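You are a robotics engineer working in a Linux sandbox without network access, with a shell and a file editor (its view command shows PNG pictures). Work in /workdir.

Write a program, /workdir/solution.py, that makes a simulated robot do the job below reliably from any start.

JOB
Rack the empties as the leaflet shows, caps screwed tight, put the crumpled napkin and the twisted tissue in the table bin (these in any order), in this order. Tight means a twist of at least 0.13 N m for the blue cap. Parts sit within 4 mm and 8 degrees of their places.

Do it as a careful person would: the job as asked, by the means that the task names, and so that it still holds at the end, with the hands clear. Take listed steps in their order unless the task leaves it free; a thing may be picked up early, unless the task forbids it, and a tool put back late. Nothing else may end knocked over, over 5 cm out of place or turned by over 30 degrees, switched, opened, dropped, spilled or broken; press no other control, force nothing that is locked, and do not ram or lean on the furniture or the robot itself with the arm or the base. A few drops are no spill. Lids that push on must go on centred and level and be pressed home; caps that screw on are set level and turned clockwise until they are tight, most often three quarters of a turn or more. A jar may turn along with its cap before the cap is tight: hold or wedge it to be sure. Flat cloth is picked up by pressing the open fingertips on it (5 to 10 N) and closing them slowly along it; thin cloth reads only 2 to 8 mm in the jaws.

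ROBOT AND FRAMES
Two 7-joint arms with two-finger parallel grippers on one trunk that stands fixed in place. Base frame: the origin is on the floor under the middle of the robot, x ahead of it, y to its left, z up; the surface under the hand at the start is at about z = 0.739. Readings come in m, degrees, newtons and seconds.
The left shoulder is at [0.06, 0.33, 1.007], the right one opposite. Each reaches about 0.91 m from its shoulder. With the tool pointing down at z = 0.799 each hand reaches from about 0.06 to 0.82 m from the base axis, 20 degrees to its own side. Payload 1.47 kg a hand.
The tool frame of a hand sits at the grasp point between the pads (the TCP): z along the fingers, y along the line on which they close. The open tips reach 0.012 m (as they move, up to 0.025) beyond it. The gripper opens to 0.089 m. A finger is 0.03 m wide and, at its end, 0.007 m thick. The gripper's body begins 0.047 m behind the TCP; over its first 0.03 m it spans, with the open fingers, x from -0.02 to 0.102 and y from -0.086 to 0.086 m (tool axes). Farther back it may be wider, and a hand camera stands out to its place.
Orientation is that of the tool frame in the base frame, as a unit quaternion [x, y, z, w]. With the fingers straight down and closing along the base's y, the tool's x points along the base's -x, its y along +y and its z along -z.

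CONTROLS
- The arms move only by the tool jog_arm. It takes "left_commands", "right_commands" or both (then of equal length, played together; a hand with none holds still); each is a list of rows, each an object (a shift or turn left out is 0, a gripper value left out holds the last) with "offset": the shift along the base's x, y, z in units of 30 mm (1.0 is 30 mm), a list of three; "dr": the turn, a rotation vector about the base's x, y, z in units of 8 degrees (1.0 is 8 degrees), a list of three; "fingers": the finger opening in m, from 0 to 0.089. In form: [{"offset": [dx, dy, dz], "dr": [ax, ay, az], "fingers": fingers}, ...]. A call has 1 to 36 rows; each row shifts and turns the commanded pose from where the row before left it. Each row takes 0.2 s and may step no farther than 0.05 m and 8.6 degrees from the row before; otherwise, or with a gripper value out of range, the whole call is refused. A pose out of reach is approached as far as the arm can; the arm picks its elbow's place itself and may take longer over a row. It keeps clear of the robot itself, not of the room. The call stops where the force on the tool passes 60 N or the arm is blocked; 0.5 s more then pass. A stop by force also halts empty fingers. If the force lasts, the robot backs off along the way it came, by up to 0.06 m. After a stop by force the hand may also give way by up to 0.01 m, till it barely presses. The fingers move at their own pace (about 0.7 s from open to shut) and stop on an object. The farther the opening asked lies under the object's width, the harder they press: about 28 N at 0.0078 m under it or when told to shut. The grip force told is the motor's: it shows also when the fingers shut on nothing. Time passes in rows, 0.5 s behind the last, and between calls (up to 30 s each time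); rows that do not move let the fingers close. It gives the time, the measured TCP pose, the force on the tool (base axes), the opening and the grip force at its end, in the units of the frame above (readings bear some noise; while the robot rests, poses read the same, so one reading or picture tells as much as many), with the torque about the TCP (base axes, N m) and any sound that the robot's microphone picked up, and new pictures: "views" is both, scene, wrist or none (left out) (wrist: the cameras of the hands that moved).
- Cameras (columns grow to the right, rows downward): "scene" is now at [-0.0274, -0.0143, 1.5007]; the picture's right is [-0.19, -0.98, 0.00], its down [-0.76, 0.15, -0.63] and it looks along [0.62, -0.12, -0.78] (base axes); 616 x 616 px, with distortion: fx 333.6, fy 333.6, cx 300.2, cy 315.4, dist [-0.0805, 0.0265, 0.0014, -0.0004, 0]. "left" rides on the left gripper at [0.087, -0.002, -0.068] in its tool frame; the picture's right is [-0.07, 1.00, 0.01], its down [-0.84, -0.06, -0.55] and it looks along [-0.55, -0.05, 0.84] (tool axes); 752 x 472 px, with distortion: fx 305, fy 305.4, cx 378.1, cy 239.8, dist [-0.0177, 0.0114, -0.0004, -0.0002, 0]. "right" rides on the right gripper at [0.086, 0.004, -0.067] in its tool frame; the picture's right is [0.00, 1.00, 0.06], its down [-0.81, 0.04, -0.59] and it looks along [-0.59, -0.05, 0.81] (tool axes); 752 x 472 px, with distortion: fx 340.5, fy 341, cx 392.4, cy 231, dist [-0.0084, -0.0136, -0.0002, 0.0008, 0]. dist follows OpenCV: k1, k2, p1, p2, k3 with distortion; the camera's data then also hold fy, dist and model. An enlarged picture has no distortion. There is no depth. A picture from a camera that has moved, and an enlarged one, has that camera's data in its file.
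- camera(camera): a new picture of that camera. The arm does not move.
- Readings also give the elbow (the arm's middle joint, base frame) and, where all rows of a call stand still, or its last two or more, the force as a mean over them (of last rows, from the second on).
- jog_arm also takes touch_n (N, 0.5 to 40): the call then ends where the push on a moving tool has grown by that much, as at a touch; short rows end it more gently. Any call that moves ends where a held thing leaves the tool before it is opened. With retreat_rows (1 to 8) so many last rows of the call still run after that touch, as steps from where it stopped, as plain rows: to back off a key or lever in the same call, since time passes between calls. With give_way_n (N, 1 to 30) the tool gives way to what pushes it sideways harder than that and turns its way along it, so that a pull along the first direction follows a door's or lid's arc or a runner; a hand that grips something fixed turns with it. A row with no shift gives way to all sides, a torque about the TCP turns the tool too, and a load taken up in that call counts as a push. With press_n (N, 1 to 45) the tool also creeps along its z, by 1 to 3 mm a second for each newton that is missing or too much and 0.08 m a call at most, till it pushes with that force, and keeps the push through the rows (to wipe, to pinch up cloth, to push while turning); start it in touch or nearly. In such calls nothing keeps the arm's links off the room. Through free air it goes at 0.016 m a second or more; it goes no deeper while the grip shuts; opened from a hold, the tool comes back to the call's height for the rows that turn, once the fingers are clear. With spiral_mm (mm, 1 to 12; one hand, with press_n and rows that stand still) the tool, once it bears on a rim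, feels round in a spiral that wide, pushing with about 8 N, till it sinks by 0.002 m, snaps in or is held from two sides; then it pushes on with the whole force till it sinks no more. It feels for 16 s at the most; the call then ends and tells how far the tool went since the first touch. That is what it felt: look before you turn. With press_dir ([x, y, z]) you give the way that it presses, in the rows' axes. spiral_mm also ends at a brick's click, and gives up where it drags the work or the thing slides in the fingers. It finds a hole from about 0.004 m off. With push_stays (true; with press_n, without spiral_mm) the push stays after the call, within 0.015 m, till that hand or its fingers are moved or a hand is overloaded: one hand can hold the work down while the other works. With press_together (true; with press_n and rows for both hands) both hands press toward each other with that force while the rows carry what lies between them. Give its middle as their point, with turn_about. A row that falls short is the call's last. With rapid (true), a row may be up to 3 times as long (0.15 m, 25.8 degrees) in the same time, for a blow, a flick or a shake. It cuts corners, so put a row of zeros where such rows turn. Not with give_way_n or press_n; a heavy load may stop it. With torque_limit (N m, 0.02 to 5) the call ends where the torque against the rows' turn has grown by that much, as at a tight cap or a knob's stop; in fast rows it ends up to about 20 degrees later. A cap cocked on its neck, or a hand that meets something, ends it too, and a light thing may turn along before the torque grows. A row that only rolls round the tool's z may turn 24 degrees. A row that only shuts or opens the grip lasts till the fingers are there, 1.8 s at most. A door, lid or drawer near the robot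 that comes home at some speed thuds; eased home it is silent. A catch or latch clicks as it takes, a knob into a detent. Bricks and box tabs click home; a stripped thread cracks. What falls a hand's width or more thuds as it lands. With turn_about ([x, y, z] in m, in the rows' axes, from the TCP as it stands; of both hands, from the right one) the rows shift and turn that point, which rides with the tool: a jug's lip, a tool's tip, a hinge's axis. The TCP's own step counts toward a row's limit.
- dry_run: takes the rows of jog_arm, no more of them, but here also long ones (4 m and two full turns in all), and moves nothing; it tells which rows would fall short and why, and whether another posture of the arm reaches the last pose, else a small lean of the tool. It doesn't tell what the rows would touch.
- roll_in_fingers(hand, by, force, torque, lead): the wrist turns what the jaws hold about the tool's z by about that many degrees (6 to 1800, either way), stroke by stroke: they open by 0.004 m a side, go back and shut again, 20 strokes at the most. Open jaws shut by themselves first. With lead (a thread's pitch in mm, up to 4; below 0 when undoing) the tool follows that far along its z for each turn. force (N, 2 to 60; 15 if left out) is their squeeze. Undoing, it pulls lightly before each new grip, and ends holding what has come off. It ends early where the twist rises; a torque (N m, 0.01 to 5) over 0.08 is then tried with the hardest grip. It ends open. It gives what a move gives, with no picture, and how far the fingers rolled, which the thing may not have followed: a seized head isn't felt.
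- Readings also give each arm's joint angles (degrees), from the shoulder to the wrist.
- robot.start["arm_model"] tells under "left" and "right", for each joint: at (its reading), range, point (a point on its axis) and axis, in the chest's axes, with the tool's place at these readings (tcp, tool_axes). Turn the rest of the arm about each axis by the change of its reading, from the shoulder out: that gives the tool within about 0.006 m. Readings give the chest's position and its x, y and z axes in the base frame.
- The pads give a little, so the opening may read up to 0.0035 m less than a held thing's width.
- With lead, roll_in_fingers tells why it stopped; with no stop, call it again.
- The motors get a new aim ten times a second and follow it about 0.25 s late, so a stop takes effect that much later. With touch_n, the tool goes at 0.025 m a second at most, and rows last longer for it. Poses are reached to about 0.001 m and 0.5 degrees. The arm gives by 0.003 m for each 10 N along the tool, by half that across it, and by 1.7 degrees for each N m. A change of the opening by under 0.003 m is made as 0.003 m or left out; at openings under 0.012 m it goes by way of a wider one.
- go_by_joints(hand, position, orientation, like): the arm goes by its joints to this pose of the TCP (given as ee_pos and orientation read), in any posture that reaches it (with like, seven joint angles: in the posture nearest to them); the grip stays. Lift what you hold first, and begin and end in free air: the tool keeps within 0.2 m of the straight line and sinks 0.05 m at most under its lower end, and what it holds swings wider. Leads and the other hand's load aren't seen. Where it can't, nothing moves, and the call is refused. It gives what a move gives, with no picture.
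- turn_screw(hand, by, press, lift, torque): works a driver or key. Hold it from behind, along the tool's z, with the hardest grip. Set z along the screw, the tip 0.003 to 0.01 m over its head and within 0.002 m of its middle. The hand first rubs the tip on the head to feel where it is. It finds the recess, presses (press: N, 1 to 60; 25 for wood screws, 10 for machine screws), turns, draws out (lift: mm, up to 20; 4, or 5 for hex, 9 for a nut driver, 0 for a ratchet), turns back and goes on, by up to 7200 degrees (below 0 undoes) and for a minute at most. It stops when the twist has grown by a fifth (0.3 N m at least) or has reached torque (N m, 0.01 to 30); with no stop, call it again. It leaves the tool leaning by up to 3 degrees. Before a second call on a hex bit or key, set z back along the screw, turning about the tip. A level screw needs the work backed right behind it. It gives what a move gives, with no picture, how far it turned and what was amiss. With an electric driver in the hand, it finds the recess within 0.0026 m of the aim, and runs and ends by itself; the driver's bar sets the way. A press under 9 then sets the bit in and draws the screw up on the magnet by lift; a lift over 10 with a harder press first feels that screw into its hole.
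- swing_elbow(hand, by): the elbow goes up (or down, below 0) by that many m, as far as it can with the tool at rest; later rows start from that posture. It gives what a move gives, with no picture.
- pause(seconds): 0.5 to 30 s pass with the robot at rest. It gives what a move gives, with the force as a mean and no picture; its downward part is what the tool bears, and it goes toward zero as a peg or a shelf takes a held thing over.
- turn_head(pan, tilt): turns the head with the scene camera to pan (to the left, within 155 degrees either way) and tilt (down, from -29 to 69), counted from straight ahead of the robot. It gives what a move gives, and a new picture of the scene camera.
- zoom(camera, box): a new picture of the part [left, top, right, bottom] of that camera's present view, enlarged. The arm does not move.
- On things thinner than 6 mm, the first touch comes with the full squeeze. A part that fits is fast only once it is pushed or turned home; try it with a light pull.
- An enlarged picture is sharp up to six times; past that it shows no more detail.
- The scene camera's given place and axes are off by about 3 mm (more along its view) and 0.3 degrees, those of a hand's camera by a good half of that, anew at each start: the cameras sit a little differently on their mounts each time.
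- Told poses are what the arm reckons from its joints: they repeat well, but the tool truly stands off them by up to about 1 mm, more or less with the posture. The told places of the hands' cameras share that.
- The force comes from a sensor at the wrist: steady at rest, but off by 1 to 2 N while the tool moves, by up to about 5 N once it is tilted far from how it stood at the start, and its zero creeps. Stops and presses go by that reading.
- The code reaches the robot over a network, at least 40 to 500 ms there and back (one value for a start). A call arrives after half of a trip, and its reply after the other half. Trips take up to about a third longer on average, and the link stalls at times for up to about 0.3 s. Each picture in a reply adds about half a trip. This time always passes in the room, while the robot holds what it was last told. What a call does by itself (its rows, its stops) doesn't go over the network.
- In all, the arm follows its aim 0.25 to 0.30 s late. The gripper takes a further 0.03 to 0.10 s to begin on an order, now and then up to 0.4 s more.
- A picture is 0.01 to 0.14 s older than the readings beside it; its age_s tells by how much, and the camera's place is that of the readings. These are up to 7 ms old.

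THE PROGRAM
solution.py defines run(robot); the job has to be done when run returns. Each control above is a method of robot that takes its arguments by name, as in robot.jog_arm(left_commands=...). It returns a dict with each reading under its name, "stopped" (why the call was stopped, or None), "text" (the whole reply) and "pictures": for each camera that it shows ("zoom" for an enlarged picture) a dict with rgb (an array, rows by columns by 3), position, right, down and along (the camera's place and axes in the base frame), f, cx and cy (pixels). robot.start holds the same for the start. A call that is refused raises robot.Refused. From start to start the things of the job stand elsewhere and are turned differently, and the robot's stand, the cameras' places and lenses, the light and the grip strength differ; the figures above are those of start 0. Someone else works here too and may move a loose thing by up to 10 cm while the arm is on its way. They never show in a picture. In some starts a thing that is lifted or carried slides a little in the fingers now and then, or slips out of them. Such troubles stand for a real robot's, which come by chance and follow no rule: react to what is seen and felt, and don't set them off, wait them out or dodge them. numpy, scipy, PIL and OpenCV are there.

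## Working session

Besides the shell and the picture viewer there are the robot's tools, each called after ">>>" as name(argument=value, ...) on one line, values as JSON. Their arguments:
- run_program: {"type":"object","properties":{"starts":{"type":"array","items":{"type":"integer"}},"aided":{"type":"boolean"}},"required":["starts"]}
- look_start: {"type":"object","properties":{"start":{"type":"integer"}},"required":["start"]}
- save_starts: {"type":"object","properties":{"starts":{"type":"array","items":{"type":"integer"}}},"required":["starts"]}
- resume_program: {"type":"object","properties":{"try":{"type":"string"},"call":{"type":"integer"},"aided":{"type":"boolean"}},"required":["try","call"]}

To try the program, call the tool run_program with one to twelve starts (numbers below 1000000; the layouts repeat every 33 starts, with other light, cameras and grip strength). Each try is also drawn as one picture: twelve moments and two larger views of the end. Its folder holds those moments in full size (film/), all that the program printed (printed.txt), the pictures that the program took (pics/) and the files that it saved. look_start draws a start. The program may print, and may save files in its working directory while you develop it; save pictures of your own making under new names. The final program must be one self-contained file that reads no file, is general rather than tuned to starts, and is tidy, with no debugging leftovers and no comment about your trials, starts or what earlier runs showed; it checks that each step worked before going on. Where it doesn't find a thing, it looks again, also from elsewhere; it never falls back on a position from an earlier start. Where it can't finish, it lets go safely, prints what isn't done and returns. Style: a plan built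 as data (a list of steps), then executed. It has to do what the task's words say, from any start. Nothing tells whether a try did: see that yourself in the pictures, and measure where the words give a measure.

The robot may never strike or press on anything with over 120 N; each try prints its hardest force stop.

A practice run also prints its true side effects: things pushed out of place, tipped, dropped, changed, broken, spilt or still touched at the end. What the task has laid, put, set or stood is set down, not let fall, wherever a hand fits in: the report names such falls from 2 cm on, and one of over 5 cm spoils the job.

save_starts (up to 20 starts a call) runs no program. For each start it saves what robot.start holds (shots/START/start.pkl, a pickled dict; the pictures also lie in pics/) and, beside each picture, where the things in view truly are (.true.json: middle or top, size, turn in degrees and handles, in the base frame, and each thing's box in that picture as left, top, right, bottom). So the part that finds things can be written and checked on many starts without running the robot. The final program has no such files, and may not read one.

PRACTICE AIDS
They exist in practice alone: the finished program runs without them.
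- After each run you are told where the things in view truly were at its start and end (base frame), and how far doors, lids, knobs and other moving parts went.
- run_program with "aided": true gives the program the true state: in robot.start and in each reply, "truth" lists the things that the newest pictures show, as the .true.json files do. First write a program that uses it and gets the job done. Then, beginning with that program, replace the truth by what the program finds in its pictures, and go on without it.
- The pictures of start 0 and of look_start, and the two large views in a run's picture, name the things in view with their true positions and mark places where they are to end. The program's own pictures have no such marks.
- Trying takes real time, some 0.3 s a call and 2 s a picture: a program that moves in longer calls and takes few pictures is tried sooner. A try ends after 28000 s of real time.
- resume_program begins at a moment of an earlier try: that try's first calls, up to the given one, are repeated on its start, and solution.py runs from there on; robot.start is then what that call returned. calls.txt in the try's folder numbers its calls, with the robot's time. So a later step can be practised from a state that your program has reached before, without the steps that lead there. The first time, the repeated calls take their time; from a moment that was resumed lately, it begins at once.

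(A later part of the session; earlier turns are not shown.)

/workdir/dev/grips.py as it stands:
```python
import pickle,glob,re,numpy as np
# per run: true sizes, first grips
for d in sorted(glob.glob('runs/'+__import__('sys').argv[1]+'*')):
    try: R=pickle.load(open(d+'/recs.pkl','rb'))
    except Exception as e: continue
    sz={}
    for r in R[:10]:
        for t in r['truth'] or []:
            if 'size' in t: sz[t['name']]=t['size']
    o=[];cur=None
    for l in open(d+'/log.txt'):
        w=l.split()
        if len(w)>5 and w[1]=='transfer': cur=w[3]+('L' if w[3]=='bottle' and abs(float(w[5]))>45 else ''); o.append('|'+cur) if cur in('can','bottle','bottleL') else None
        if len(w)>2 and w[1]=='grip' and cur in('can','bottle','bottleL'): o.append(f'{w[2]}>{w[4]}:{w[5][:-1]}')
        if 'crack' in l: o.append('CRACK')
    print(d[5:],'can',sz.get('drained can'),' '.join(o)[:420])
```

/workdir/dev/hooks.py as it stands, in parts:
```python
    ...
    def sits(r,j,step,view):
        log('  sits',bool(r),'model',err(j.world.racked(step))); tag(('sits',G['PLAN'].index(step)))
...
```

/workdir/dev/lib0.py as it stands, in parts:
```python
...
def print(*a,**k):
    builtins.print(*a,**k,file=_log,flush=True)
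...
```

```bash
cd /workdir; dev/build final; wc -l solution.py; tail -15 solution.py; cat dev/sum; cat dev/hooks.py | head -120
```

```text
2118 solution.py
2118 solution.py
            press = float(np.interp(turned, [150, 250, 650, 1000], [6, 20, 20, 38]))
            angle, resisted = arm.twist(centre, min(arm.pose[3] - last, 140), press, CAP_TORQUE)
            turned, stops = turned + angle, (stops * (angle < 30) + 1) * resisted
        return turned


def run(robot):
    job = Job(robot)
    try:
        for step in PLAN:
            if not job.carry_out(step):
                break
            print("Done:", step)
    finally:
        job.wind_up()
#!/usr/bin/env python3
import sys,glob,re
for d in sorted(sum((glob.glob(f'/workdir/runs/{a}*') for a in sys.argv[1:]),[]),key=lambda d:(d[:17],len(d),d)):
    o=[]
    for l in open(d+'/log.txt'):
        w=l.split()
        if len(w)<2: continue
        if w[1]=='transfer': o.append('|'+(w[3][:3]+w[2][0]+w[5][:-2] if len(w)>4 else 'NONE'))
        elif w[1]=='grip' and 0.4<float(w[-1][:-1])<15: o.append('g'+w[-1][:-1])
        elif w[1]=='down' and not -3<float(w[3])<7 and not (o and [x for x in o if x[0]=='|'][-1:] and [x for x in o if x[0]=='|'][-1].startswith('|cap') and float(w[3])<11): o.append('d'+w[3])
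        elif w[1]=='near' and float(w[3][2:])<.56 and not(w[2]=='bottle' and 'tilt 9' in l): o.append(f'q{w[0]}{w[2]}{w[3][3:]}')
        elif w[1]=='mouth': o.append('m'+w[3])
        elif w[1]=='twist': o.append('t'+w[2].split('/')[0]+'!') if w[6]=='True' else None
        elif w[1]=='TEXT': o.append('<'+' '.join(w[2:])[:40]+'>')
        elif w[1]=='>>' and w[2]!='Done:': o.append('\n   '+l.strip()[:110]+'\n   ')
        elif w[1]=='load' and (m:=re.search(r'err\[(.*?)\].*dfoot \[(.*?)\]',l)):
            e,f=(max(abs(float(x)) for x in g.split()) for g in m.groups())
            if e>3 or f>6: o.append(f'L{w[0]}e{e:.0f}f{f:.0f}')
        elif w[1]=='END': o.append(' '.join(w[6:]))
        elif 'Error' in l: o.append(l)
    print(d.split('/')[-1],' '.join(o))
import numpy as np, pickle, time, builtins, traceback, copy, os
from scipy.spatial.transform import Rotation
NAMES={'bottle':'drained bottle','can':'drained can','glass':'used tumbler','cup':'paper cup','cap':'blue cap','bin':'table bin','paper':('crumpled napkin','twisted tissue'),'caddy':'clearing caddy'}
def mm(v): return '['+' '.join(f'{x*1000:.1f}' for x in v)+']'
def ps(p): return '('+' '.join(f'{x:.3f}' for x in p[:3])+''.join(f' {x:.0f}' for x in p[3:])+')'
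def install(G):
    f=open('log.txt','w'); fc=open('moves.txt','w'); st={'n':0,'truth':[],'last':{}, 'job':None,'pics':0,'t0':time.time()}; recs=[]
    def log(*a):
        for o in (f,fc): builtins.print(f'[{st["n"]}]',*a,file=o,flush=True)
    def pr(*a):
        log('>>',*a)
        if a[0]=='Not done:': builtins.print(a[0],a[1][:40])
    G['print']=pr
    def truth(name,p):
        c=[t for t in st['truth'] if t['name'] in NAMES[name] and 'centre' in t]
        return min(c,key=lambda t:np.linalg.norm(np.array(t['centre'])-p),default=None)
    def err(th):
        if th is None: return 'None'
        t=truth(th.kind.name,th.middle)
        if not t: return 'at'+ps(th.middle)
        return 'err'+mm(th.middle-t['centre'])+(f' tilt {t.get("tilt")}/{np.degrees(np.arccos(np.clip(th.axis[2],-1,1))):.1f}' if t.get('tilt') is not None else '')
    def cerr(c):
        t=truth('caddy',c.place)
        return ('err'+mm(c.point([0,0,.02])-t['centre'])+f' yaw {G["wrap"](c.yaw-90-t["yaw"]):.1f} s {c.scale:.3f}/{max(t["size"])/.27:.3f}') if t else ps(c.place)+f' {c.yaw:.1f} {c.scale:.3f}'
    def after(owner,name,fn):
        orig=owner[name] if isinstance(owner,dict) else getattr(owner,name)
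        def w(*a,**k):
            r=orig(*a,**k)
            try: fn(r,*a,**k)
            except Exception as e: log('HOOK Error',name,repr(e))
            return r
        owner.__setitem__(name,w) if isinstance(owner,dict) else setattr(owner,name,w)
    def call(r,link,control,**k):
        st['n']+=1
        if r.get('truth') and r.get('pictures'):
            st['truth']=r['truth']
            for t in r['truth']:
                if 'centre' not in t: continue
                c=np.array(t['centre']); seen=st.setdefault('seen',{}).setdefault(t['name'],[]); d=min((np.linalg.norm(c-o) for o in seen),default=0)
                if d>.008 and st['job'].world.done and not any(a.grasp and np.linalg.norm(a.pose[:3]-c)<.13 and t['name'] in NAMES[a.load.kind.name] for a in st['job'].arms.values()): log('  !!NEW',t['name'],ps(c),t.get('tilt'),f'{d*1000:.0f}')
                if d>.001 or not seen: seen.append(c)
        if control in('camera','zoom'):
            st['pics']+=1; builtins.print(f'[{st["n"]}]',control,k,file=fc,flush=True)
            pic=dict(next(iter(r['pictures'].values()))); pic.pop('rgb'); j=st['job']
            w=j.world; T=lambda t:t and (t.kind.name,t.foot.copy(),t.axis.copy(),t.scale.copy()); F=lambda c:c and (c.place.copy(),c.yaw,c.scale)
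            recs.append(dict(n=st['n'],cam=k['camera'],zoom=control=='zoom',pic=pic,truth=r.get('truth'),readings={a:b for a,b in link.readings.items() if a.startswith(('left','right'))},
              camera=copy.deepcopy(j.cameras[k['camera']].__dict__),table=w.table and copy.deepcopy((w.table.centre,w.table.yaw,w.table.half)),caddy=F(w.caddy),leaflet=F(w.leaflet),bin=T(w.bin),loose=[T(t) for t in w.loose],done=[G['PLAN'].index(s) for s in w.done],loads={h:T(a.load) for h,a in j.arms.items()}))
            return
        h=st['h']=k.get('hand') or ('left' if 'left_commands' in k else 'right' if 'right_commands' in k else st.get('h','left')); a=st['job'].arms[h]
        rows=k.get(h+'_commands',[]); opt={x:(np.round(y,4).tolist()) for x,y in k.items() if x in('touch_n','press_n','torque_limit','spiral_mm')}
        extra=[l for l in r['text'].split('\n') if not l.startswith(('left_','right_','clock','chest','head')) and 'joints allow' not in l and l!=r['stopped'] and control!='swing_elbow']
        builtins.print(f'[{st["n"]}] {r["clock"]}',h[0],control if control!='jog_arm' else f'{len(rows)}r',opt or '',ps(a.pose),'F',r[h+'_ft_force'],'T',r[h+'_torque'],'w',r[h+'_grip_width'],r[h+'_finger_force'],'q',np.round(r[h+'_joint angles']).astype(int).tolist(),(r['stopped'] or '')[:90],' | '.join(extra)[:300],file=fc,flush=True)
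        if st['job'].world.table: st['wall']=min(st.get('wall',1),float(st['job'].world.table.distance(a.read('elbow'))))
        if extra: builtins.print(f'[{st["n"]}] TEXT',' | '.join(extra)[:200],file=f,flush=True)
    after(G['Link'],'call',call)
    def tag(what):
        if recs: recs[-1].setdefault('tags',[]).append(what)
    def fn(r,views,thing,spread):
        if len(views)==1: log('  near','neck' if thing.kind is G['NECK'] else thing.kind.name,f'q={r[1]:.2f}',err(r[0]),'moved',mm((r[0].middle-thing.middle)[:2]))
    after(G,'find_near',fn)
    after(G,'find_close',lambda r,view,thing,spread,*a:tag(('spot',thing.kind.name,thing.middle.copy(),spread)) if thing in st['job'].world.loose+[st['job'].world.bin] else None)
    def fl(r,view,load,place,axes):
        b=G['carried'](r,place,axes); log('  load',load.kind.name,f'q={G["edge_share"]([view],b,.0005)[0]:.2f}',err(b),'dfoot',mm(r.foot-load.foot)); tag(('load',))
    after(G,'find_load',fl)
    after(G,'follow_caddy',lambda r,views,c,*a:(log('  caddy',f'q={r[1]:.2f}',cerr(r[0])),tag(('caddy',))))
    after(G,'search',lambda r,v,w,name:log('  search',name,r and ps(r.middle),'lying' if r and r.toppled else '',f'{G["match"](v,r):.2f}' if r and name!='paper' else '') if w.done or r is None else None)
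    def mu(r,view,cap):
        sp=cap.radius(0)*G['bearing'](G['ALL_ROUND']); rim,ins=(view.log[...,1][view.cells(view.project(cap.at(cap.height)+np.multiply.outer(p,sp)))[0]] for p in ((0.85,0.93),(0.6,0.7)))
        log('  mouth',r,f'{np.percentile(rim.max(0)-ins.mean(0),30):.2f}',err(cap))
    after(G,'is_mouth_up',mu)
    J=G['Job']
    def sv(r,j,*a,**k):
        st['truth']=[t for x in recs[-8:] for t in (x['truth'] or [])]
        es=[(np.linalg.norm((t.middle-truth(t.kind.name,t.middle)['centre'])[:2]),t.kind.name) for t in j.world.loose+[j.world.bin] if t and truth(t.kind.name,t.middle)]
        log('  survey',k or '','missing',dict(j.world.missing()),' '.join(f'{n[:3]}{e*1000:.0f}' for e,n in es)); tag(('survey',))
    after(J,'survey',sv)
    def lvl():
        z=[t['foot_top_z'][0] for x in recs[:9] for t in (x['truth'] or []) if t['name'] in('blue cap','drained can','used tumbler','paper cup') and 'foot_top_z' in t]
        return np.mean(z) if z else 0
    after(J,'touch_table',lambda r,j:log('  level',f'{j.world.level:.4f} true {lvl():.4f}'))
    after(J,'true_up_cameras',lambda r,j:log('  trued',cerr(j.world.caddy),*(n+mm(c.mount) for n,c in j.cameras.items())))
    after(G,'next_transfer',lambda r,*a:log('  transfer',r and f'{r.side} {r.thing.kind.name} tilt {r.grasp.tilt} pick{ps(r.pick)} -> {type(r.landing).__name__}{ps(r.landing.foot)}'))
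    def sits(r,j,step,view):
        log('  sits',bool(r),'model',err(j.world.racked(step))); tag(('sits',G['PLAN'].index(step)))
    after(J,'sits',sits)
    A=G['Arm']
    after(A,'feel_down',lambda r,a,p,force,step:log(f'  down short {r*1000:.1f}') if step<0.002 or abs(r)>0.0015 else None)
    after(A,'twist',lambda r,a,c,ang,press,tq:log(f'  twist {r[0]:.0f}/{ang:.0f} press {press:.0f} stop {r[1]} z {a.pose[2]:.4f} F',a.read('ft_force'),'Tz',a.read('torque')[2]))
    after(A,'grip',lambda r,a,w:log(f'  grip {w*1000:.1f} -> {a.opening*1000:.1f} {a.read("finger_force")}N') if a.way_out and not a.grasp and w<a.way_out[0]-0.004 else None)
    init=J.__init__
    def ji(s,robot): init(s,robot); st['job']=s
    J.__init__=ji
    orig=G['run']
    def run(robot):
        try: orig(robot)
        except Exception as e: log(traceback.format_exc()); builtins.print('CRASHED',repr(e))
        finally:
            log('END elbow-wall',round(st.get('wall',1),3),'pics',st['pics'],'real',round(time.time()-st['t0']),'cpu',round(time.process_time()),'clock',st['job'].link.readings.get('clock'),'MB',__import__('resource').getrusage(0).ru_maxrss//1024); pickle.dump(recs,open('recs.pkl','wb'))
    return run
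```

>>> run_program(starts=[66,68,69,70,71,72])

```text
start 66: the program ran to its end; ended at 950 s after 615 calls; force stops 0; side effects: none; picture: runs/037_start66/film.png
truly, at the start (base frame, m): drained bottle middle [0.659, -0.593, 0.826], turned -93.0 degrees; drained bottle middle [0.528, -0.457, 0.765], turned 178.0 degrees; drained can middle [0.439, -0.288, 0.807], turned -79.0 degrees; used tumbler middle [0.643, 0.282, 0.784], turned 72.0 degrees; used tumbler middle [0.659, -0.391, 0.784], turned 79.0 degrees; paper cup middle [0.818, 0.302, 0.776], turned 97.0 degrees; blue cap middle [0.513, -0.587, 0.747], turned 82.0 degrees; blue cap middle [0.474, -0.07, 0.747], turned -14.0 degrees; crumpled napkin middle [0.488, 0.242, 0.753]; twisted tissue middle [0.511, 0.12, 0.751]; table bin middle [0.687, 0.074, 0.803], turned 106.0 degrees; clearing caddy middle [0.649, -0.161, 0.759], turned -89.0 degrees
truly, at the end (base frame, m): drained bottle middle [0.694, -0.067, 0.832], turned -99.0 degrees; drained bottle middle [0.695, -0.159, 0.832], turned 6.0 degrees; drained can middle [0.695, -0.251, 0.813], turned -49.0 degrees; used tumbler middle [0.611, -0.161, 0.79], turned 82.0 degrees; used tumbler middle [0.61, -0.07, 0.79], turned 128.0 degrees; paper cup middle [0.618, 0.008, 0.78], turned 60.0 degrees; blue cap middle [0.694, -0.067, 0.914], turned 69.0 degrees; blue cap middle [0.695, -0.159, 0.914], turned -24.0 degrees; crumpled napkin middle [0.683, 0.085, 0.76]; table bin top [0.687, 0.074, 0.745], turned 106.0 degrees; twisted tissue middle [0.686, 0.05, 0.755]
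Done: get bearings
Done: free the hemmed in
Done: rack bottle (back left)
rack bottle (back middle): stopped in row 3 (right hand): the held thing left the tool; the commanded pose is now the measured one
rack bottle (back middle): stopped in row 3 (right hand): the held thing left the tool; the commanded pose is now the measured one
Done: rack bottle (back middle)
Done: screw on cap (back left)
Done: screw on cap (back middle)
Done: rack can (back right)
Done: rack glass (front left)
rack glass (front middle): the glass is not where it was
Done: rack glass (front middle)
rack cup (front right): stopped in row 6 (left hand): the held thing left the tool; the commanded pose is now the measured one
rack cup (front right): not all things are to be seen
rack cup (front right): not all things are to be seen
Done: rack cup (front right)
Done: throw away paper
Done: throw away paper
Done: look it over

start 68: the program ran to its end; ended at 863 s after 512 calls; force stops 0; side effects: clr bottle broken; picture: runs/037_start68/film.png
truly, at the start (base frame, m): drained bottle middle [0.52, -0.308, 0.829], turned -56.0 degrees; drained bottle middle [0.473, -0.455, 0.769], turned 157.0 degrees; drained can middle [0.812, -0.236, 0.81], turned 22.0 degrees; used tumbler middle [0.672, 0.379, 0.787], turned -138.0 degrees; used tumbler middle [0.342, 0.046, 0.787], turned 121.0 degrees; paper cup middle [0.729, -0.249, 0.779], turned -51.0 degrees; blue cap middle [0.424, -0.015, 0.751], turned -180.0 degrees; blue cap middle [0.391, -0.26, 0.751], turned -133.0 degrees; crumpled napkin middle [0.376, 0.287, 0.757]; twisted tissue middle [0.414, 0.168, 0.755]; clearing caddy middle [0.599, -0.078, 0.763], turned -111.0 degrees; table bin middle [0.576,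 0.194, 0.809], turned 17.0 degrees
truly, at the end (base frame, m): drained bottle middle [0.674, -0.009, 0.835], turned -55.0 degrees; drained bottle middle [0.644, -0.092, 0.835], turned -27.0 degrees; drained can middle [0.61, -0.179, 0.816], turned 30.0 degrees; used tumbler middle [0.565, -0.065, 0.793], turned 161.0 degrees; used tumbler middle [0.597, 0.02, 0.793], turned 91.0 degrees; paper cup middle [0.532, -0.149, 0.785], turned -41.0 degrees; blue cap middle [0.644, -0.093, 0.916], turned 64.0 degrees; blue cap middle [0.674, -0.009, 0.916], turned 40.0 degrees; crumpled napkin middle [0.582, 0.21, 0.777]; table bin top [0.576, 0.194, 0.749], turned 17.0 degrees; twisted tissue middle [0.588, 0.195, 0.763]
Done: get bearings
Done: free the hemmed in
Done: rack bottle (back left)
rack bottle (back middle): stopped in row 3 (right hand): the held thing left the tool; the commanded pose is now the measured one
Done: rack bottle (back middle)
Done: screw on cap (back left)
screw on cap (back middle): the cap is not where it was
Done: screw on cap (back middle)
Done: rack can (back right)
Done: rack glass (front left)
Done: rack glass (front middle)
Done: rack cup (front right)
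Done: throw away paper
Done: throw away paper
Done: look it over

start 69: the program ran to its end; ended at 855 s after 427 calls; force stops 0; side effects: none; picture: runs/037_start69/film.png
truly, at the start (base frame, m): drained bottle middle [0.664, -0.272, 0.837], turned 120.0 degrees; drained bottle middle [0.495, -0.333, 0.773], turned -175.0 degrees; drained can middle [0.532, 0.318, 0.817], turned -170.0 degrees; used tumbler middle [0.834, -0.292, 0.793], turned 37.0 degrees; used tumbler middle [0.661, -0.191, 0.793], turned -74.0 degrees; paper cup middle [0.394, 0.214, 0.784], turned 38.0 degrees; blue cap middle [0.457, -0.017, 0.754], turned 96.0 degrees; blue cap middle [0.394, 0.14, 0.754], turned 7.0 degrees; crumpled napkin middle [0.411, 0.367, 0.759]; twisted tissue middle [0.454, 0.25, 0.757]; table bin middle [0.684, 0.301, 0.814], turned -161.0 degrees; clearing caddy middle [0.631, 0.058, 0.767], turned -37.0 degrees
truly, at the end (base frame, m): drained bottle middle [0.585, 0.154, 0.844], turned 129.0 degrees; drained bottle middle [0.661, 0.096, 0.844], turned 80.0 degrees; drained can middle [0.735, 0.041, 0.823], turned 169.0 degrees; used tumbler middle [0.606, 0.025, 0.799], turned 119.0 degrees; used tumbler middle [0.531, 0.083, 0.799], turned -73.0 degrees; paper cup middle [0.683, -0.032, 0.791], turned -12.0 degrees; blue cap middle [0.585, 0.154, 0.93], turned 25.0 degrees; blue cap middle [0.661, 0.096, 0.93], turned -36.0 degrees; crumpled napkin middle [0.653, 0.28, 0.771]; table bin top [0.684, 0.301, 0.752], turned -161.0 degrees; twisted tissue middle [0.688, 0.292, 0.766]
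Done: get bearings
Done: free the hemmed in
Done: rack bottle (back left)
Done: rack bottle (back middle)
Done: screw on cap (back left)
Done: screw on cap (back middle)
Done: rack can (back right)
Done: rack glass (front left)
Done: rack glass (front middle)
Done: rack cup (front right)
Done: throw away paper
Done: throw away paper
Done: look it over

start 70: the program ran to its end; ended at 680 s after 413 calls; force stops 0; side effects: none; picture: runs/037_start70/film.png
truly, at the start (base frame, m): drained bottle middle [0.741, -0.442, 0.826], turned 158.0 degrees; drained bottle middle [0.492, -0.538, 0.766], turned 173.0 degrees; drained can middle [0.672, -0.43, 0.807], turned -141.0 degrees; used tumbler middle [0.792, 0.239, 0.784], turned -95.0 degrees; used tumbler middle [0.553, 0.131, 0.784], turned -7.0 degrees; paper cup middle [0.708, -0.613, 0.776], turned 70.0 degrees; blue cap middle [0.534, -0.169, 0.748], turned 9.0 degrees; blue cap middle [0.575, -0.071, 0.748], turned -138.0 degrees; crumpled napkin middle [0.624, 0.214, 0.753]; twisted tissue middle [0.626, 0.089, 0.751]; table bin middle [0.74, 0.066, 0.805], turned -125.0 degrees; clearing caddy middle [0.678, -0.221, 0.76], turned -118.0 degrees
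truly, at the end (base frame, m): drained bottle middle [0.759, -0.161, 0.832], turned 147.0 degrees; drained bottle middle [0.72, -0.242, 0.832], turned 150.0 degrees; drained can middle [0.675, -0.323, 0.813], turned -121.0 degrees; used tumbler middle [0.645, -0.204, 0.79], turned -76.0 degrees; used tumbler middle [0.686, -0.124, 0.79], turned -37.0 degrees; paper cup middle [0.602, -0.283, 0.782], turned 100.0 degrees; blue cap middle [0.72, -0.242, 0.914], turned -18.0 degrees; blue cap middle [0.759, -0.161, 0.914], turned 81.0 degrees; crumpled napkin middle [0.733, 0.061, 0.762]; twisted tissue middle [0.766, 0.085, 0.756]
Done: get bearings
Done: free the hemmed in
Done: rack bottle (back left)
Done: rack bottle (back middle)
Done: screw on cap (back left)
Done: screw on cap (back middle)
Done: rack can (back right)
Done: rack glass (front left)
Done: rack glass (front middle)
Done: rack cup (front right)
Done: throw away paper
Done: throw away paper
Done: look it over

start 71: the program ran to its end; ended at 868 s after 528 calls; force stops 0; side effects: none; picture: runs/037_start71/film.png
truly, at the start (base frame, m): drained bottle middle [0.751, -0.479, 0.826], turned 50.0 degrees; drained bottle middle [0.439, -0.302, 0.762], turned 163.0 degrees; drained can middle [0.58, -0.347, 0.806], turned -99.0 degrees; used tumbler middle [0.727, 0.261, 0.782], turned 64.0 degrees; used tumbler middle [0.605, -0.426, 0.782], turned 1.0 degrees; paper cup middle [0.61, 0.082, 0.774], turned 154.0 degrees; blue cap middle [0.569, 0.032, 0.744], turned 122.0 degrees; blue cap middle [0.513, -0.017, 0.744], turned 87.0 degrees; crumpled napkin middle [0.629, 0.271, 0.749]; twisted tissue middle [0.621, 0.147, 0.747]; clearing caddy middle [0.703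, -0.159, 0.757], turned -56.0 degrees; table bin middle [0.834, 0.138, 0.806], turned -3.0 degrees
truly, at the end (base frame, m): drained bottle middle [0.69, -0.053, 0.832], turned 27.0 degrees; drained bottle middle [0.742, -0.132, 0.832], turned 65.0 degrees; drained can middle [0.796, -0.211, 0.812], turned -119.0 degrees; used tumbler middle [0.617, -0.103, 0.788], turned 66.0 degrees; used tumbler middle [0.669, -0.18, 0.788], turned 1.0 degrees; paper cup middle [0.724, -0.26, 0.78], turned 100.0 degrees; blue cap middle [0.69, -0.053, 0.918], turned -68.0 degrees; blue cap middle [0.742, -0.132, 0.918], turned -103.0 degrees; crumpled napkin middle [0.839, 0.143, 0.757]; twisted tissue middle [0.852, 0.105, 0.755]
Done: get bearings
Done: free the hemmed in
Done: rack bottle (back left)
rack bottle (back middle): stopped in row 2 (right hand): the held thing left the tool; the commanded pose is now the measured one
Done: rack bottle (back middle)
Done: screw on cap (back left)
Done: screw on cap (back middle)
Done: rack can (back right)
Done: rack glass (front left)
Done: rack glass (front middle)
Done: rack cup (front right)
Done: throw away paper
Done: throw away paper
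Done: look it over

start 72: the program ran to its end; ended at 745 s after 448 calls; force stops 0; side effects: none; picture: runs/037_start72/film.png
truly, at the start (base frame, m): drained bottle middle [0.827, -0.21, 0.817], turned -83.0 degrees; drained bottle middle [0.589, -0.251, 0.76], turned 176.0 degrees; drained can middle [0.747, -0.129, 0.799], turned 95.0 degrees; used tumbler middle [0.662, 0.471, 0.777], turned 73.0 degrees; used tumbler middle [0.528, -0.055, 0.777], turned -115.0 degrees; paper cup middle [0.705, -0.228, 0.77], turned -87.0 degrees; blue cap middle [0.504, 0.056, 0.743], turned -142.0 degrees; blue cap middle [0.463, 0.207, 0.743], turned 17.0 degrees; crumpled napkin middle [0.465, 0.46, 0.749]; twisted tissue middle [0.511, 0.344, 0.747]; clearing caddy middle [0.678, 0.114, 0.755], turned -109.0 degrees; table bin middle [0.679, 0.351, 0.796], turned 175.0 degrees
truly, at the end (base frame, m): drained bottle middle [0.747, 0.181, 0.823], turned -78.0 degrees; drained bottle middle [0.72, 0.101, 0.823], turned -168.0 degrees; drained can middle [0.691, 0.019, 0.805], turned 106.0 degrees; used tumbler middle [0.645, 0.126, 0.783], turned -58.0 degrees; used tumbler middle [0.674, 0.208, 0.783], turned -56.0 degrees; paper cup middle [0.618, 0.045, 0.776], turned -67.0 degrees; blue cap middle [0.747, 0.181, 0.901], turned 157.0 degrees; blue cap middle [0.72, 0.101, 0.901], turned -91.0 degrees; crumpled napkin middle [0.673, 0.38, 0.756]; table bin top [0.679, 0.351, 0.741], turned 175.0 degrees; twisted tissue middle [0.679, 0.342, 0.755]
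Done: get bearings
Done: free the hemmed in
Done: rack bottle (back left)
Done: rack bottle (back middle)
Done: screw on cap (back left)
Done: screw on cap (back middle)
Done: rack can (back right)
Done: rack glass (front left)
Done: rack glass (front middle)
Done: rack cup (front right)
Done: throw away paper
Done: throw away paper
Done: look it over
```

```bash
cd /workdir; ls runs/037_start66; head -5 runs/037_start66/calls.txt; grep -n "left the tool" runs/037_start*/calls.txt | cut -c1-250
```

```text
calls.txt
film
film.png
pics
printed.txt
solution.py
1 1.6 s jog_arm
2 7.4 s jog_arm
3 9.4 s jog_arm
4 10.8 s jog_arm
5 16.6 s jog_arm
```

View /workdir/runs/037_start66/film.png

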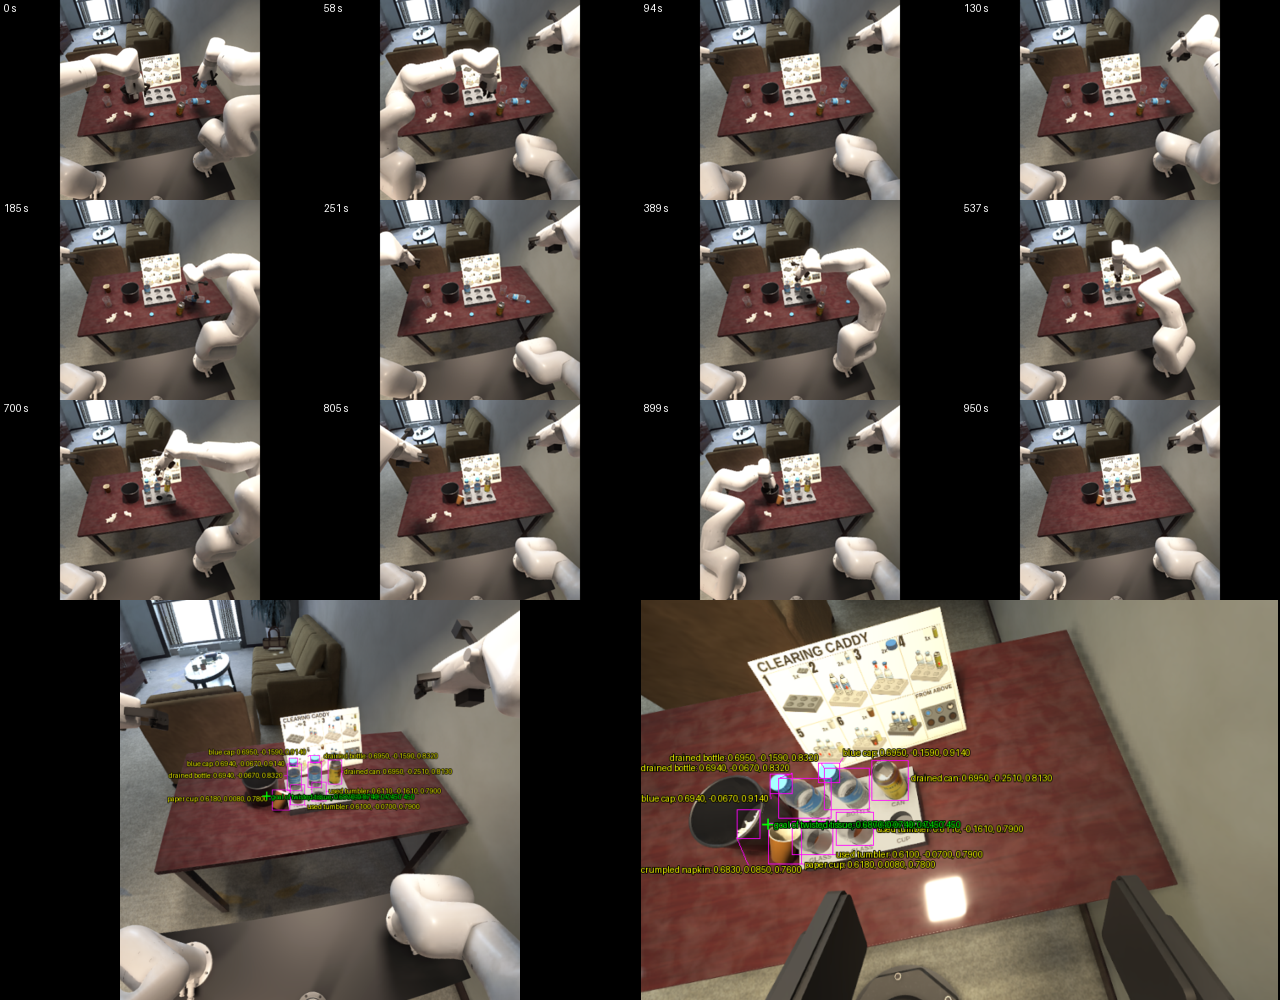

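```bash
cd /workdir
grep -E "^\[(28[0-9]|29[0-9])\]" runs/036_start34/moves.txt | cut -c1-260; ls dev/exp; cat dev/mkexp; ls runs/037_start68/pics | head -60 | grep png | tr '\n' ' '
```

```text
[280] 507.9 l swing_elbow  (0.535 0.221 1.193 -14 43) F [0.3, 1.2, -0.6] T [-0.17, -0.02, -0.12] w 0.0688 0.1 q [16, -27, -3, 125, 0, 39, -1]  
[281] 509.8 l 6r  (0.673 0.211 1.087 -12 38) F [0.2, 1.1, -0.2] T [-0.15, 0.0, -0.1] w 0.0688 0.2 q [15, 3, -5, 110, 2, 30, -3]  
[282] 512.4 l 6r  (0.813 0.203 0.981 -10 32) F [0.5, 1.1, -0.7] T [-0.16, 0.0, -0.1] w 0.0688 0.1 q [13, 38, -4, 74, 4, 36, -3]  
[283] 514.4 l 3r  (0.812 0.202 0.918 -10 32) F [0.3, 1.2, -0.6] T [-0.18, -0.01, -0.09] w 0.0688 0.0 q [12, 41, -4, 79, 5, 28, -4]  
[284] camera {'camera': 'left'}
[284]   near can q=0.69 err[0.3 -0.4 0.0] tilt 0/0.0 moved [-0.1 -0.5]
[285] 517.9 l 13r {'touch_n': 4.0} (0.813 0.202 0.853 -10 32) F [0.3, 1.2, -0.7] T [-0.18, -0.01, -0.09] w 0.0688 0.1 q [12, 47, -3, 81, 6, 21, -4]  
[285]   down short -1.8
[286] camera {'camera': 'left'}
[286]   near can q=0.75 err[-0.2 -0.5 0.0] tilt 0/0.0 moved [-0.5 -0.2]
[287] 520.3 l 3r  (0.813 0.201 0.853 -10 32) F [0.3, 1.1, -0.6] T [-0.15, 0.01, -0.09] w 0.0482 0.1 q [12, 47, -3, 81, 5, 21, -4] stopped in row 3 (left hand): the held thing left the tool; the commanded pose is now the  heard: crack
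[287]   grip 48.6 -> 48.2 0.1N
[288] 521.4 l pause  (0.813 0.201 0.853 -10 32) F [0.4, 1.0, -0.6] T [-0.15, 0.02, -0.07] w 0.0482 0.0 q [12, 47, -3, 81, 5, 20, -4]  
[289] 522.5 l pause  (0.813 0.201 0.853 -10 32) F [0.4, 1.1, -0.6] T [-0.16, 0.02, -0.09] w 0.0482 0.0 q [12, 47, -3, 81, 5, 20, -4]  
[290] 523.8 l 3r  (0.813 0.201 0.853 -10 32) F [0.4, 1.1, -0.6] T [-0.16, 0.01, -0.09] w 0.0526 0.1 q [12, 47, -3, 81, 5, 20, -4]  
[290]   grip 52.2 -> 52.6 0.1N
[291] 525.2 l 3r  (0.813 0.201 0.853 -10 32) F [0.4, 1.1, -0.5] T [-0.16, 0.03, -0.09] w 0.0475 0.0 q [12, 47, -3, 81, 5, 20, -4]  
[291]   grip 47.6 -> 47.5 0.0N
[292] 526.4 l pause  (0.813 0.201 0.853 -10 32) F [0.4, 1.1, -0.6] T [-0.16, 0.02, -0.09] w 0.0475 0.1 q [12, 47, -3, 81, 5, 20, -4]  
[293] 527.5 l pause  (0.813 0.201 0.853 -10 32) F [0.6, 1.2, -0.5] T [-0.17, 0.04, -0.09] w 0.0475 0.2 q [12, 47, -3, 81, 5, 20, -4]  
[294] 528.7 l 3r  (0.813 0.201 0.853 -10 32) F [0.4, 1.0, -0.5] T [-0.15, 0.03, -0.08] w 0.0515 0.0 q [12, 47, -3, 81, 5, 20, -4]  
[294]   grip 51.5 -> 51.5 0.0N
[295] 530.2 l 3r  (0.813 0.201 0.853 -10 32) F [0.4, 1.0, -0.5] T [-0.15, 0.02, -0.08] w 0.0464 0.0 q [12, 47, -3, 81, 5, 20, -4]  
[295]   grip 46.6 -> 46.4 0.0N
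[296] 531.3 l pause  (0.813 0.201 0.853 -10 32) F [0.4, 1.1, -0.6] T [-0.16, 0.03, -0.09] w 0.0464 0.0 q [12, 47, -3, 81, 5, 20, -4]  
[297] 532.4 l pause  (0.813 0.201 0.853 -10 32) F [0.4, 1.1, -0.6] T [-0.16, 0.01, -0.08] w 0.0464 0.1 q [12, 47, -3, 81, 5, 20, -4]  
[298] 533.7 l 3r  (0.813 0.201 0.853 -10 32) F [0.3, 1.2, -0.7] T [-0.17, 0.0, -0.09] w 0.0504 0.0 q [12, 47, -3, 81, 5, 20, -4]  
[298]   grip 50.4 -> 50.4 0.0N
[298] >> rack can (back right): the fingers missed the can
[299] 534.9 l pause  (0.813 0.201 0.853 -10 32) F [0.4, 1.0, -0.6] T [-0.16, 0.01, -0.08] w 0.0504 0.0 q [12, 47, -3, 81, 5, 20, -4]  
flip.py
topple.py
#!/bin/bash
# dev/mkexp NAME : src + dev/exp/NAME.py (defines run) + logging hooks
cd /workdir; cat src/*.py dev/exp/$1.py dev/wrap.py > solution.py; python3 -m py_compile solution.py; rm -rf __pycache__
000_left.png 000_right.png 000_scene.png 009_scene.png 014_scene.png 015_zoom.png 016_zoom.png 017_zoom.png 018_left.png 019_zoom.png 020_right.png 021_zoom.png 040_left.png 043_left.png 047_left.png 058_right.png 062_right.png 066_right.png 073_scene.png 074_zoom.png 075_scene.png 076_zoom.png 077_zoom.png 078_zoom.png 079_left.png 080_zoom.png 081_right.png 082_zoom.png 088_right.png 092_right.png 
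```

```bash
cd /workdir; python3 dev/grips.py 036; python3 dev/grips.py 024 | head -40
```

```text
036_start34 can [0.051, 0.051, 0.13] |bottle 24.1>25.2:3.0 |bottleL 50.2>51.1:3.9 |bottle 24.1>25.2:1.8 |can CRACK 48.6>48.2:0.1 52.2>52.6:0.1 47.6>47.5:0.0 51.5>51.5:0.0 46.6>46.4:0.0 50.4>50.4:0.0 |can 48.6>48.2:0.2 52.2>52.6:0.1 47.6>47.5:0.0 51.5>51.5:0.0 46.6>46.4:0.0 50.4>50.4:0.1 |can 48.6>48.2:0.0 52.2>52.6:0.1 47.6>47.5:0.4 51.5>51.5:0.0 46.6>46.1:0.0 50.1>50.0:0.1 |can 48.6>47.9:0.0 51.9>51.8:0.1 47.6>47.2:0.0 51.2>51.1:0.0 46.6>46.1:0.1 50.1>
036_start44 can [0.05, 0.05, 0.127] |bottle 23.6>24.8:2.4 |bottleL 49.2>49.3:0.7 53.3>53.2:0.1 48.2>48.8:2.0 |bottle 23.6>24.5:1.6 |can 47.6>49.5:4.0
036_start46 can [0.055, 0.055, 0.139] |bottle 26.0>26.5:1.4 |bottleL |bottleL 54.2>54.7:3.9 |bottle 26.0>26.5:0.0 30.5>30.4:0.0 25.0>25.9:2.9 |can 52.3>54.0:4.9
036_start47 can [0.052, 0.052, 0.131] |bottle 24.4>25.7:3.1 |bottleL 50.8>51.6:3.6 |bottleL 50.6>52.1:4.3 |bottle 24.3>25.7:3.3 |can 49.2>50.9:4.1
036_start49 can [0.053, 0.053, 0.134] |bottle 25.1>26.2:2.8 |bottleL 52.4>53.6:2.7 |bottle 25.1>26.2:3.0 |can 50.7>52.5:4.2
036_start52 can [0.051, 0.051, 0.128] |bottle 23.9>25.0:2.2 |bottleL 49.8>49.9:2.5 |bottle 23.9>25.0:2.7 |can 48.2>49.5:3.9
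024_start42 can [0.051, 0.051, 0.13] |bottle 23.2>25.4:5.6 |bottleL 50.7>51.5:0.3 55.5>55.4:0.0 48.7>50.3:5.0 |bottle 23.2>25.4:4.7 29.4>29.6:0.1 22.5>25.4:7.4 |can 49.3>50.7:4.1
024_start44 can [0.05, 0.05, 0.127] |bottle 22.7>24.5:4.1 28.5>28.0:0.0 21.9>24.5:6.0 |bottleL 49.6>50.8:2.2 54.8>54.5:0.1 48.2>50.0:3.2 54.0>53.5:0.0 47.1>49.3:5.5 |bottle 22.7>24.5:4.2 28.5>28.8:0.0 21.9>24.0:4.7 28.0>27.5:0.0 21.2>24.0:7.7 |can 48.3>49.5:3.0 53.5>53.2:0.1 47.6>49.5:4.4
024_start49 can [0.053, 0.053, 0.134] |bottle 24.2>26.2:4.7 30.2>30.1:0.0 23.5>25.9:6.2 |bottleL 52.9>53.9:2.9 57.9>57.7:0.0 51.7>53.2:3.9 57.2>56.7:0.1 50.8>53.2:5.1 |bottle 24.2>26.2:3.5 30.2>30.1:0.0 23.2>25.9:7.3 |can 51.4>51.1:0.1 55.1>55.3:0.2 CRACK 49.9>49.7:0.0 53.7>53.9:0.0 48.4>49.3:2.7 53.3>52.8:0.1 47.7>49.3:3.0 53.3>52.8:0.1 |can 51.4>52.5:1.5 56.5>56.0:0.0 50.3>52.2:4.0
024_start50 can [0.05, 0.05, 0.126] |bottle 22.4>24.5:5.3 |bottleL 49.1>50.4:3.1 54.4>54.0:0.1 48.0>50.0:4.2 54.0>53.6:0.1 47.2>49.3:7.9 |bottle 22.4>24.5:6.1 |can 47.8>49.3:4.1 |can 47.8>49.7:3.8
024_start51 can [0.049, 0.049, 0.124] |bottle 22.0>23.5:3.5 27.5>27.3:0.0 21.0>23.2:6.0 |bottleL 48.2>48.7:2.4 52.7>52.8:0.1 46.9>48.4:3.7 52.4>51.9:0.1 45.9>48.1:4.5 52.1>52.5:0.1 45.2>47.6:5.5 |bottle 22.0>23.5:4.0 27.5>27.3:0.0 21.2>23.5:4.9 27.5>27.3:0.1 20.5>23.2:6.7 |can 47.0>48.4:3.9 |can 47.0>48.4:2.5 52.4>51.9:0.0 46.3>48.1:4.9
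024_start52 can [0.051, 0.051, 0.128] |bottle 23.0>24.6:3.8 28.6>28.1:0.1 22.1>23.8:4.3 27.8>27.3:0.1 CRACK 21.3>22.6:5.3 |bottleL 50.3>50.7:1.7 54.7>54.2:0.1 48.7>49.9:3.2 53.9>53.4:0.0 CRACK 47.6>47.2:0.1 51.2>51.1:0.0 45.6>46.0:1.3 50.0>49.9:0.0 |bottleL |bottleL |bottleL 50.3>49.9:0.0 53.9>53.8:0.0 48.3>48.0:0.1 52.0>51.9:0.1 46.3>46.4:1.0 50.4>50.3:0.1 44.4>45.6:2.5 49.6>49.1:0.0 |bottleL 50.3>50.3:0.1 54.3>54.2:0.0 48.3>48.4:0.2 52.4>52.3:0.2 46.3>
```

```bash
cd /workdir; cp solution.py dev/fallback_037.py; cat > dev/gx <<'E'
#!/bin/bash
# dev/gx SIDE "53 48.6 ..." : raw closings; 'a,b,c' = rows in one call
cat > /workdir/solution.py <<F
def run(robot):
    s='$1'; o=[]
    for t in "$2".split():
        if t[0] in 'xyz':
            v=[0,0,0]; v['xyz'.index(t[0])]=float(t[1:])/30; rows=[{'offset':v}]
        elif t[0]=='r':
            n=int(abs(float(t[1:]))/8)+1; rows=[{'dr':[0,0,float(t[1:])/8/n]}]*n
        else:
            ws=[float(w)/1000 for w in t.split(',')]; rows=[{'fingers':w} for w in ws+ws[-1:]*2]
        r=robot.jog_arm(**{s+'_commands':rows})
        o.append(f"{t}>{r[s+'_grip_width']*1000:.1f}:{r[s+'_finger_force']}"+(' CRACK' if 'crack' in r['text'] else '')+(' LEFT' if r['stopped'] else '')+f" t{r['clock']%100:.1f}")
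    print(' | '.join(o))
F
E
chmod +x dev/gx; dev/gx left "54 48.6 55 48.6 55 48.6 68 48.6 68 48.6"
```

```text
(no output)
```

>>> resume_program(try="036_start34", call=286)

```text
start 34: the program ran to its end; ended at 533 s after 10 calls; force stops 0; side effects: clr can broken; picture: runs/038_start34/film.png
truly, at the start (base frame, m): drained bottle middle [0.591, -0.487, 0.813], turned -122.0 degrees; drained bottle middle [0.442, -0.469, 0.755], turned 143.0 degrees; drained can middle [0.819, 0.201, 0.795], turned -18.0 degrees; used tumbler middle [0.594, -0.376, 0.773], turned 46.0 degrees; used tumbler middle [0.465, -0.612, 0.773], turned -8.0 degrees; paper cup middle [0.421, 0.142, 0.765], turned 53.0 degrees; blue cap middle [0.449, -0.325, 0.737], turned 175.0 degrees; blue cap middle [0.52, 0.083, 0.737], turned 163.0 degrees; crumpled napkin middle [0.506, 0.261, 0.744]; twisted tissue middle [0.51, 0.137, 0.742]; table bin middle [0.64, 0.123, 0.795], turned -85.0 degrees; clearing caddy middle [0.606, -0.155, 0.749], turned -121.0 degrees
truly, at the end (base frame, m): drained bottle middle [0.69, -0.102, 0.819], turned -115.0 degrees; drained bottle middle [0.644, -0.177, 0.819], turned 173.0 degrees; drained can middle [0.819, 0.201, 0.795], turned -18.0 degrees; used tumbler middle [0.594, -0.376, 0.773], turned 46.0 degrees; used tumbler middle [0.465, -0.612, 0.773], turned -8.0 degrees; paper cup middle [0.421, 0.142, 0.765], turned 53.0 degrees; blue cap middle [0.69, -0.102, 0.898], turned 135.0 degrees; blue cap middle [0.644, -0.177, 0.898], turned 47.0 degrees; crumpled napkin middle [0.506, 0.261, 0.744]; twisted tissue middle [0.51, 0.137, 0.742]; table bin middle [0.64, 0.123, 0.795], turned -85.0 degrees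; leaflet middle [0.892, -0.185, 0.873], turned -106.0 degrees; clearing caddy middle [0.606, -0.155, 0.749], turned -121.0 degrees
54>53.6:0.1 t19.6 | 48.6>48.2:0.0 CRACK LEFT t21.5 | 55>55.1:0.0 t22.9 | 48.6>48.2:0.1 t24.3 | 55>55.1:0.1 t25.8 | 48.6>48.2:0.1 t27.2 | 68>68.4:0.0 t28.7 | 48.6>48.2:0.0 t30.1 | 68>68.4:0.0 t31.8 | 48.6>48.2:0.0 t33.2
```

```bash
cd /workdir; dev/gx left "55 51.6 55 50.6 55 50.6 55 49.6 55 49.6 55 48.6 55 47.6 55 46.6 50 45.6 50 44.6 50 43.6"
```

```text
(no output)
```

>>> resume_program(try="036_start34", call=286)

```text
start 34: the program ran to its end; ended at 550 s after 22 calls; force stops 0; side effects: clr can broken; picture: runs/039_start34/film.png
truly, at the start (base frame, m): drained bottle middle [0.591, -0.487, 0.813], turned -122.0 degrees; drained bottle middle [0.442, -0.469, 0.755], turned 143.0 degrees; drained can middle [0.819, 0.201, 0.795], turned -18.0 degrees; used tumbler middle [0.594, -0.376, 0.773], turned 46.0 degrees; used tumbler middle [0.465, -0.612, 0.773], turned -8.0 degrees; paper cup middle [0.421, 0.142, 0.765], turned 53.0 degrees; blue cap middle [0.449, -0.325, 0.737], turned 175.0 degrees; blue cap middle [0.52, 0.083, 0.737], turned 163.0 degrees; crumpled napkin middle [0.506, 0.261, 0.744]; twisted tissue middle [0.51, 0.137, 0.742]; table bin middle [0.64, 0.123, 0.795], turned -85.0 degrees; clearing caddy middle [0.606, -0.155, 0.749], turned -121.0 degrees
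truly, at the end (base frame, m): drained bottle middle [0.69, -0.102, 0.819], turned -115.0 degrees; drained bottle middle [0.644, -0.177, 0.819], turned 173.0 degrees; drained can middle [0.819, 0.201, 0.795], turned -18.0 degrees; used tumbler middle [0.594, -0.376, 0.773], turned 46.0 degrees; used tumbler middle [0.465, -0.612, 0.773], turned -8.0 degrees; paper cup middle [0.421, 0.142, 0.765], turned 53.0 degrees; blue cap middle [0.69, -0.102, 0.898], turned 135.0 degrees; blue cap middle [0.644, -0.177, 0.898], turned 47.0 degrees; crumpled napkin middle [0.506, 0.261, 0.744]; twisted tissue middle [0.51, 0.137, 0.742]; table bin middle [0.64, 0.123, 0.795], turned -85.0 degrees; leaflet middle [0.892, -0.185, 0.873], turned -106.0 degrees; clearing caddy middle [0.606, -0.155, 0.749], turned -121.0 degrees
55>54.7:0.0 t19.5 | 51.6>51.5:0.1 t20.8 | 55>54.7:0.1 t22.0 | 50.6>50.8:0.6 t23.5 | 55>54.7:0.0 t25.1 | 50.6>50.8:0.4 t26.6 | 55>54.7:0.0 t28.0 | 49.6>49.3:0.0 CRACK LEFT t29.5 | 55>55.1:0.0 t31.0 | 49.6>49.3:0.1 t32.4 | 55>55.1:0.2 t33.9 | 48.6>48.2:0.0 t35.4 | 55>55.1:0.0 t36.8 | 47.6>47.2:0.0 t38.2 | 55>55.1:0.1 t39.7 | 46.6>46.4:0.1 t41.1 | 50>50.4:0.0 t42.4 | 45.6>46.1:0.8 t43.8 | 50>49.7:0.1 t45.2 | 44.6>43.9:0.1 LEFT t46.9 | 50>50.0:0.1 t48.4 | 43.6>43.2:0.1 t49.6
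```

```bash
cd /workdir; for d in runs/0{18,19,20,21,22,23,24,36}_*; do [ -f $d/log.txt ] && echo "$(basename $d) $(awk '/transfer/{p=0} /transfer .* can tilt/{p=1; printf "|%s %s ",$3,$6} p&&/ grip /{n++; if(n<5) printf "%s>%s:%s ",$3,$5,$6} p&&/crack/{printf "CRACK "}' $d/log.txt)"; done | cut -c1-200
```

```text
018_start0 |right 0.0 47.1>52.5:13.5N 
018_start35 
018_start9 |right 32.0 |right 32.0 |right 32.0 |right 32.0 |right 32.0 |right 32.0 
019_start34 |left 32.0 CRACK 45.1>45.4:16.4N |left 32.0 |left 32.0 |left 32.0 45.0>44.6:0.3N |left 32.0 45.0>44.6:0.1N |left 32.0 45.0>44.6:0.1N |left 32.0 
019_start35 |right 16.0 46.5>51.2:12.5N 
019_start36 |left 16.0 49.7>55.0:15.9N |left 16.0 49.7>55.0:18.5N 
019_start37 |right 0.0 46.6>51.9:16.4N 
019_start38 
019_start39 |right 8.0 44.1>49.6:13.5N 
020_start39 
021_start40 |right 0.0 48.0>49.7:3.6N 
021_start41 |right 0.0 54.6>56.0:4.0N 
021_start48 |right 0.0 54.3>55.6:10.6N 
022_start42 |left 16.0 49.3>50.7:3.1N 54.7>54.2:0.2N 48.6>50.7:5.2N 
022_start43 |left 75.0 49.4>50.5:3.4N 54.5>54.0:0.0N 48.7>50.5:6.0N |right 0.0 49.4>50.9:2.9N 
022_start44 |left 65.0 48.1>48.8:0.1N 52.8>52.5:0.1N 46.6>48.5:4.2N |right 0.0 48.1>49.3:3.6N 
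022_start45 |right 75.0 |left -55.0 |right 75.0 55.1>56.0:2.1N 60.0>59.5:0.1N 54.2>55.7:3.2N 59.7>60.0:0.2N |right 8.0 
023_start42 
023_start44 
023_start46 
023_start47 
023_start49 
023_start50 
023_start51 
023_start52 
024_start42 |right 32.0 49.3>50.7:4.1N 
024_start44 |right 24.0 48.3>49.5:3.0N 53.5>53.2:0.1N 47.6>49.5:4.4N 
024_start46 
024_start47 
024_start49 |right 0.0 51.4>51.1:0.1N 55.1>55.3:0.2N CRACK 49.9>49.7:0.0N 53.7>53.9:0.0N |right -10.0 
024_start50 |left 16.0 47.8>49.3:4.1N |right 16.0 47.8>49.7:3.8N 
024_start51 |left 40.0 47.0>48.4:3.9N |right 0.0 47.0>48.4:2.5N 52.4>51.9:0.0N 46.3>48.1:4.9N 
024_start52 
036_start34 |left 32.0 CRACK 48.6>48.2:0.1N 52.2>52.6:0.1N 47.6>47.5:0.0N 51.5>51.5:0.0N |left 32.0 |left 32.0 |left 32.0 |left 48.0 |right -10.0 
036_start44 |right 24.0 47.6>49.5:4.0N 
036_start46 |right 0.0 52.3>54.0:4.9N 
036_start47 |right 8.0 49.2>50.9:4.1N 
036_start49 |right 0.0 50.7>52.5:4.2N 
036_start52 |right 0.0 48.2>49.5:3.9N 
```

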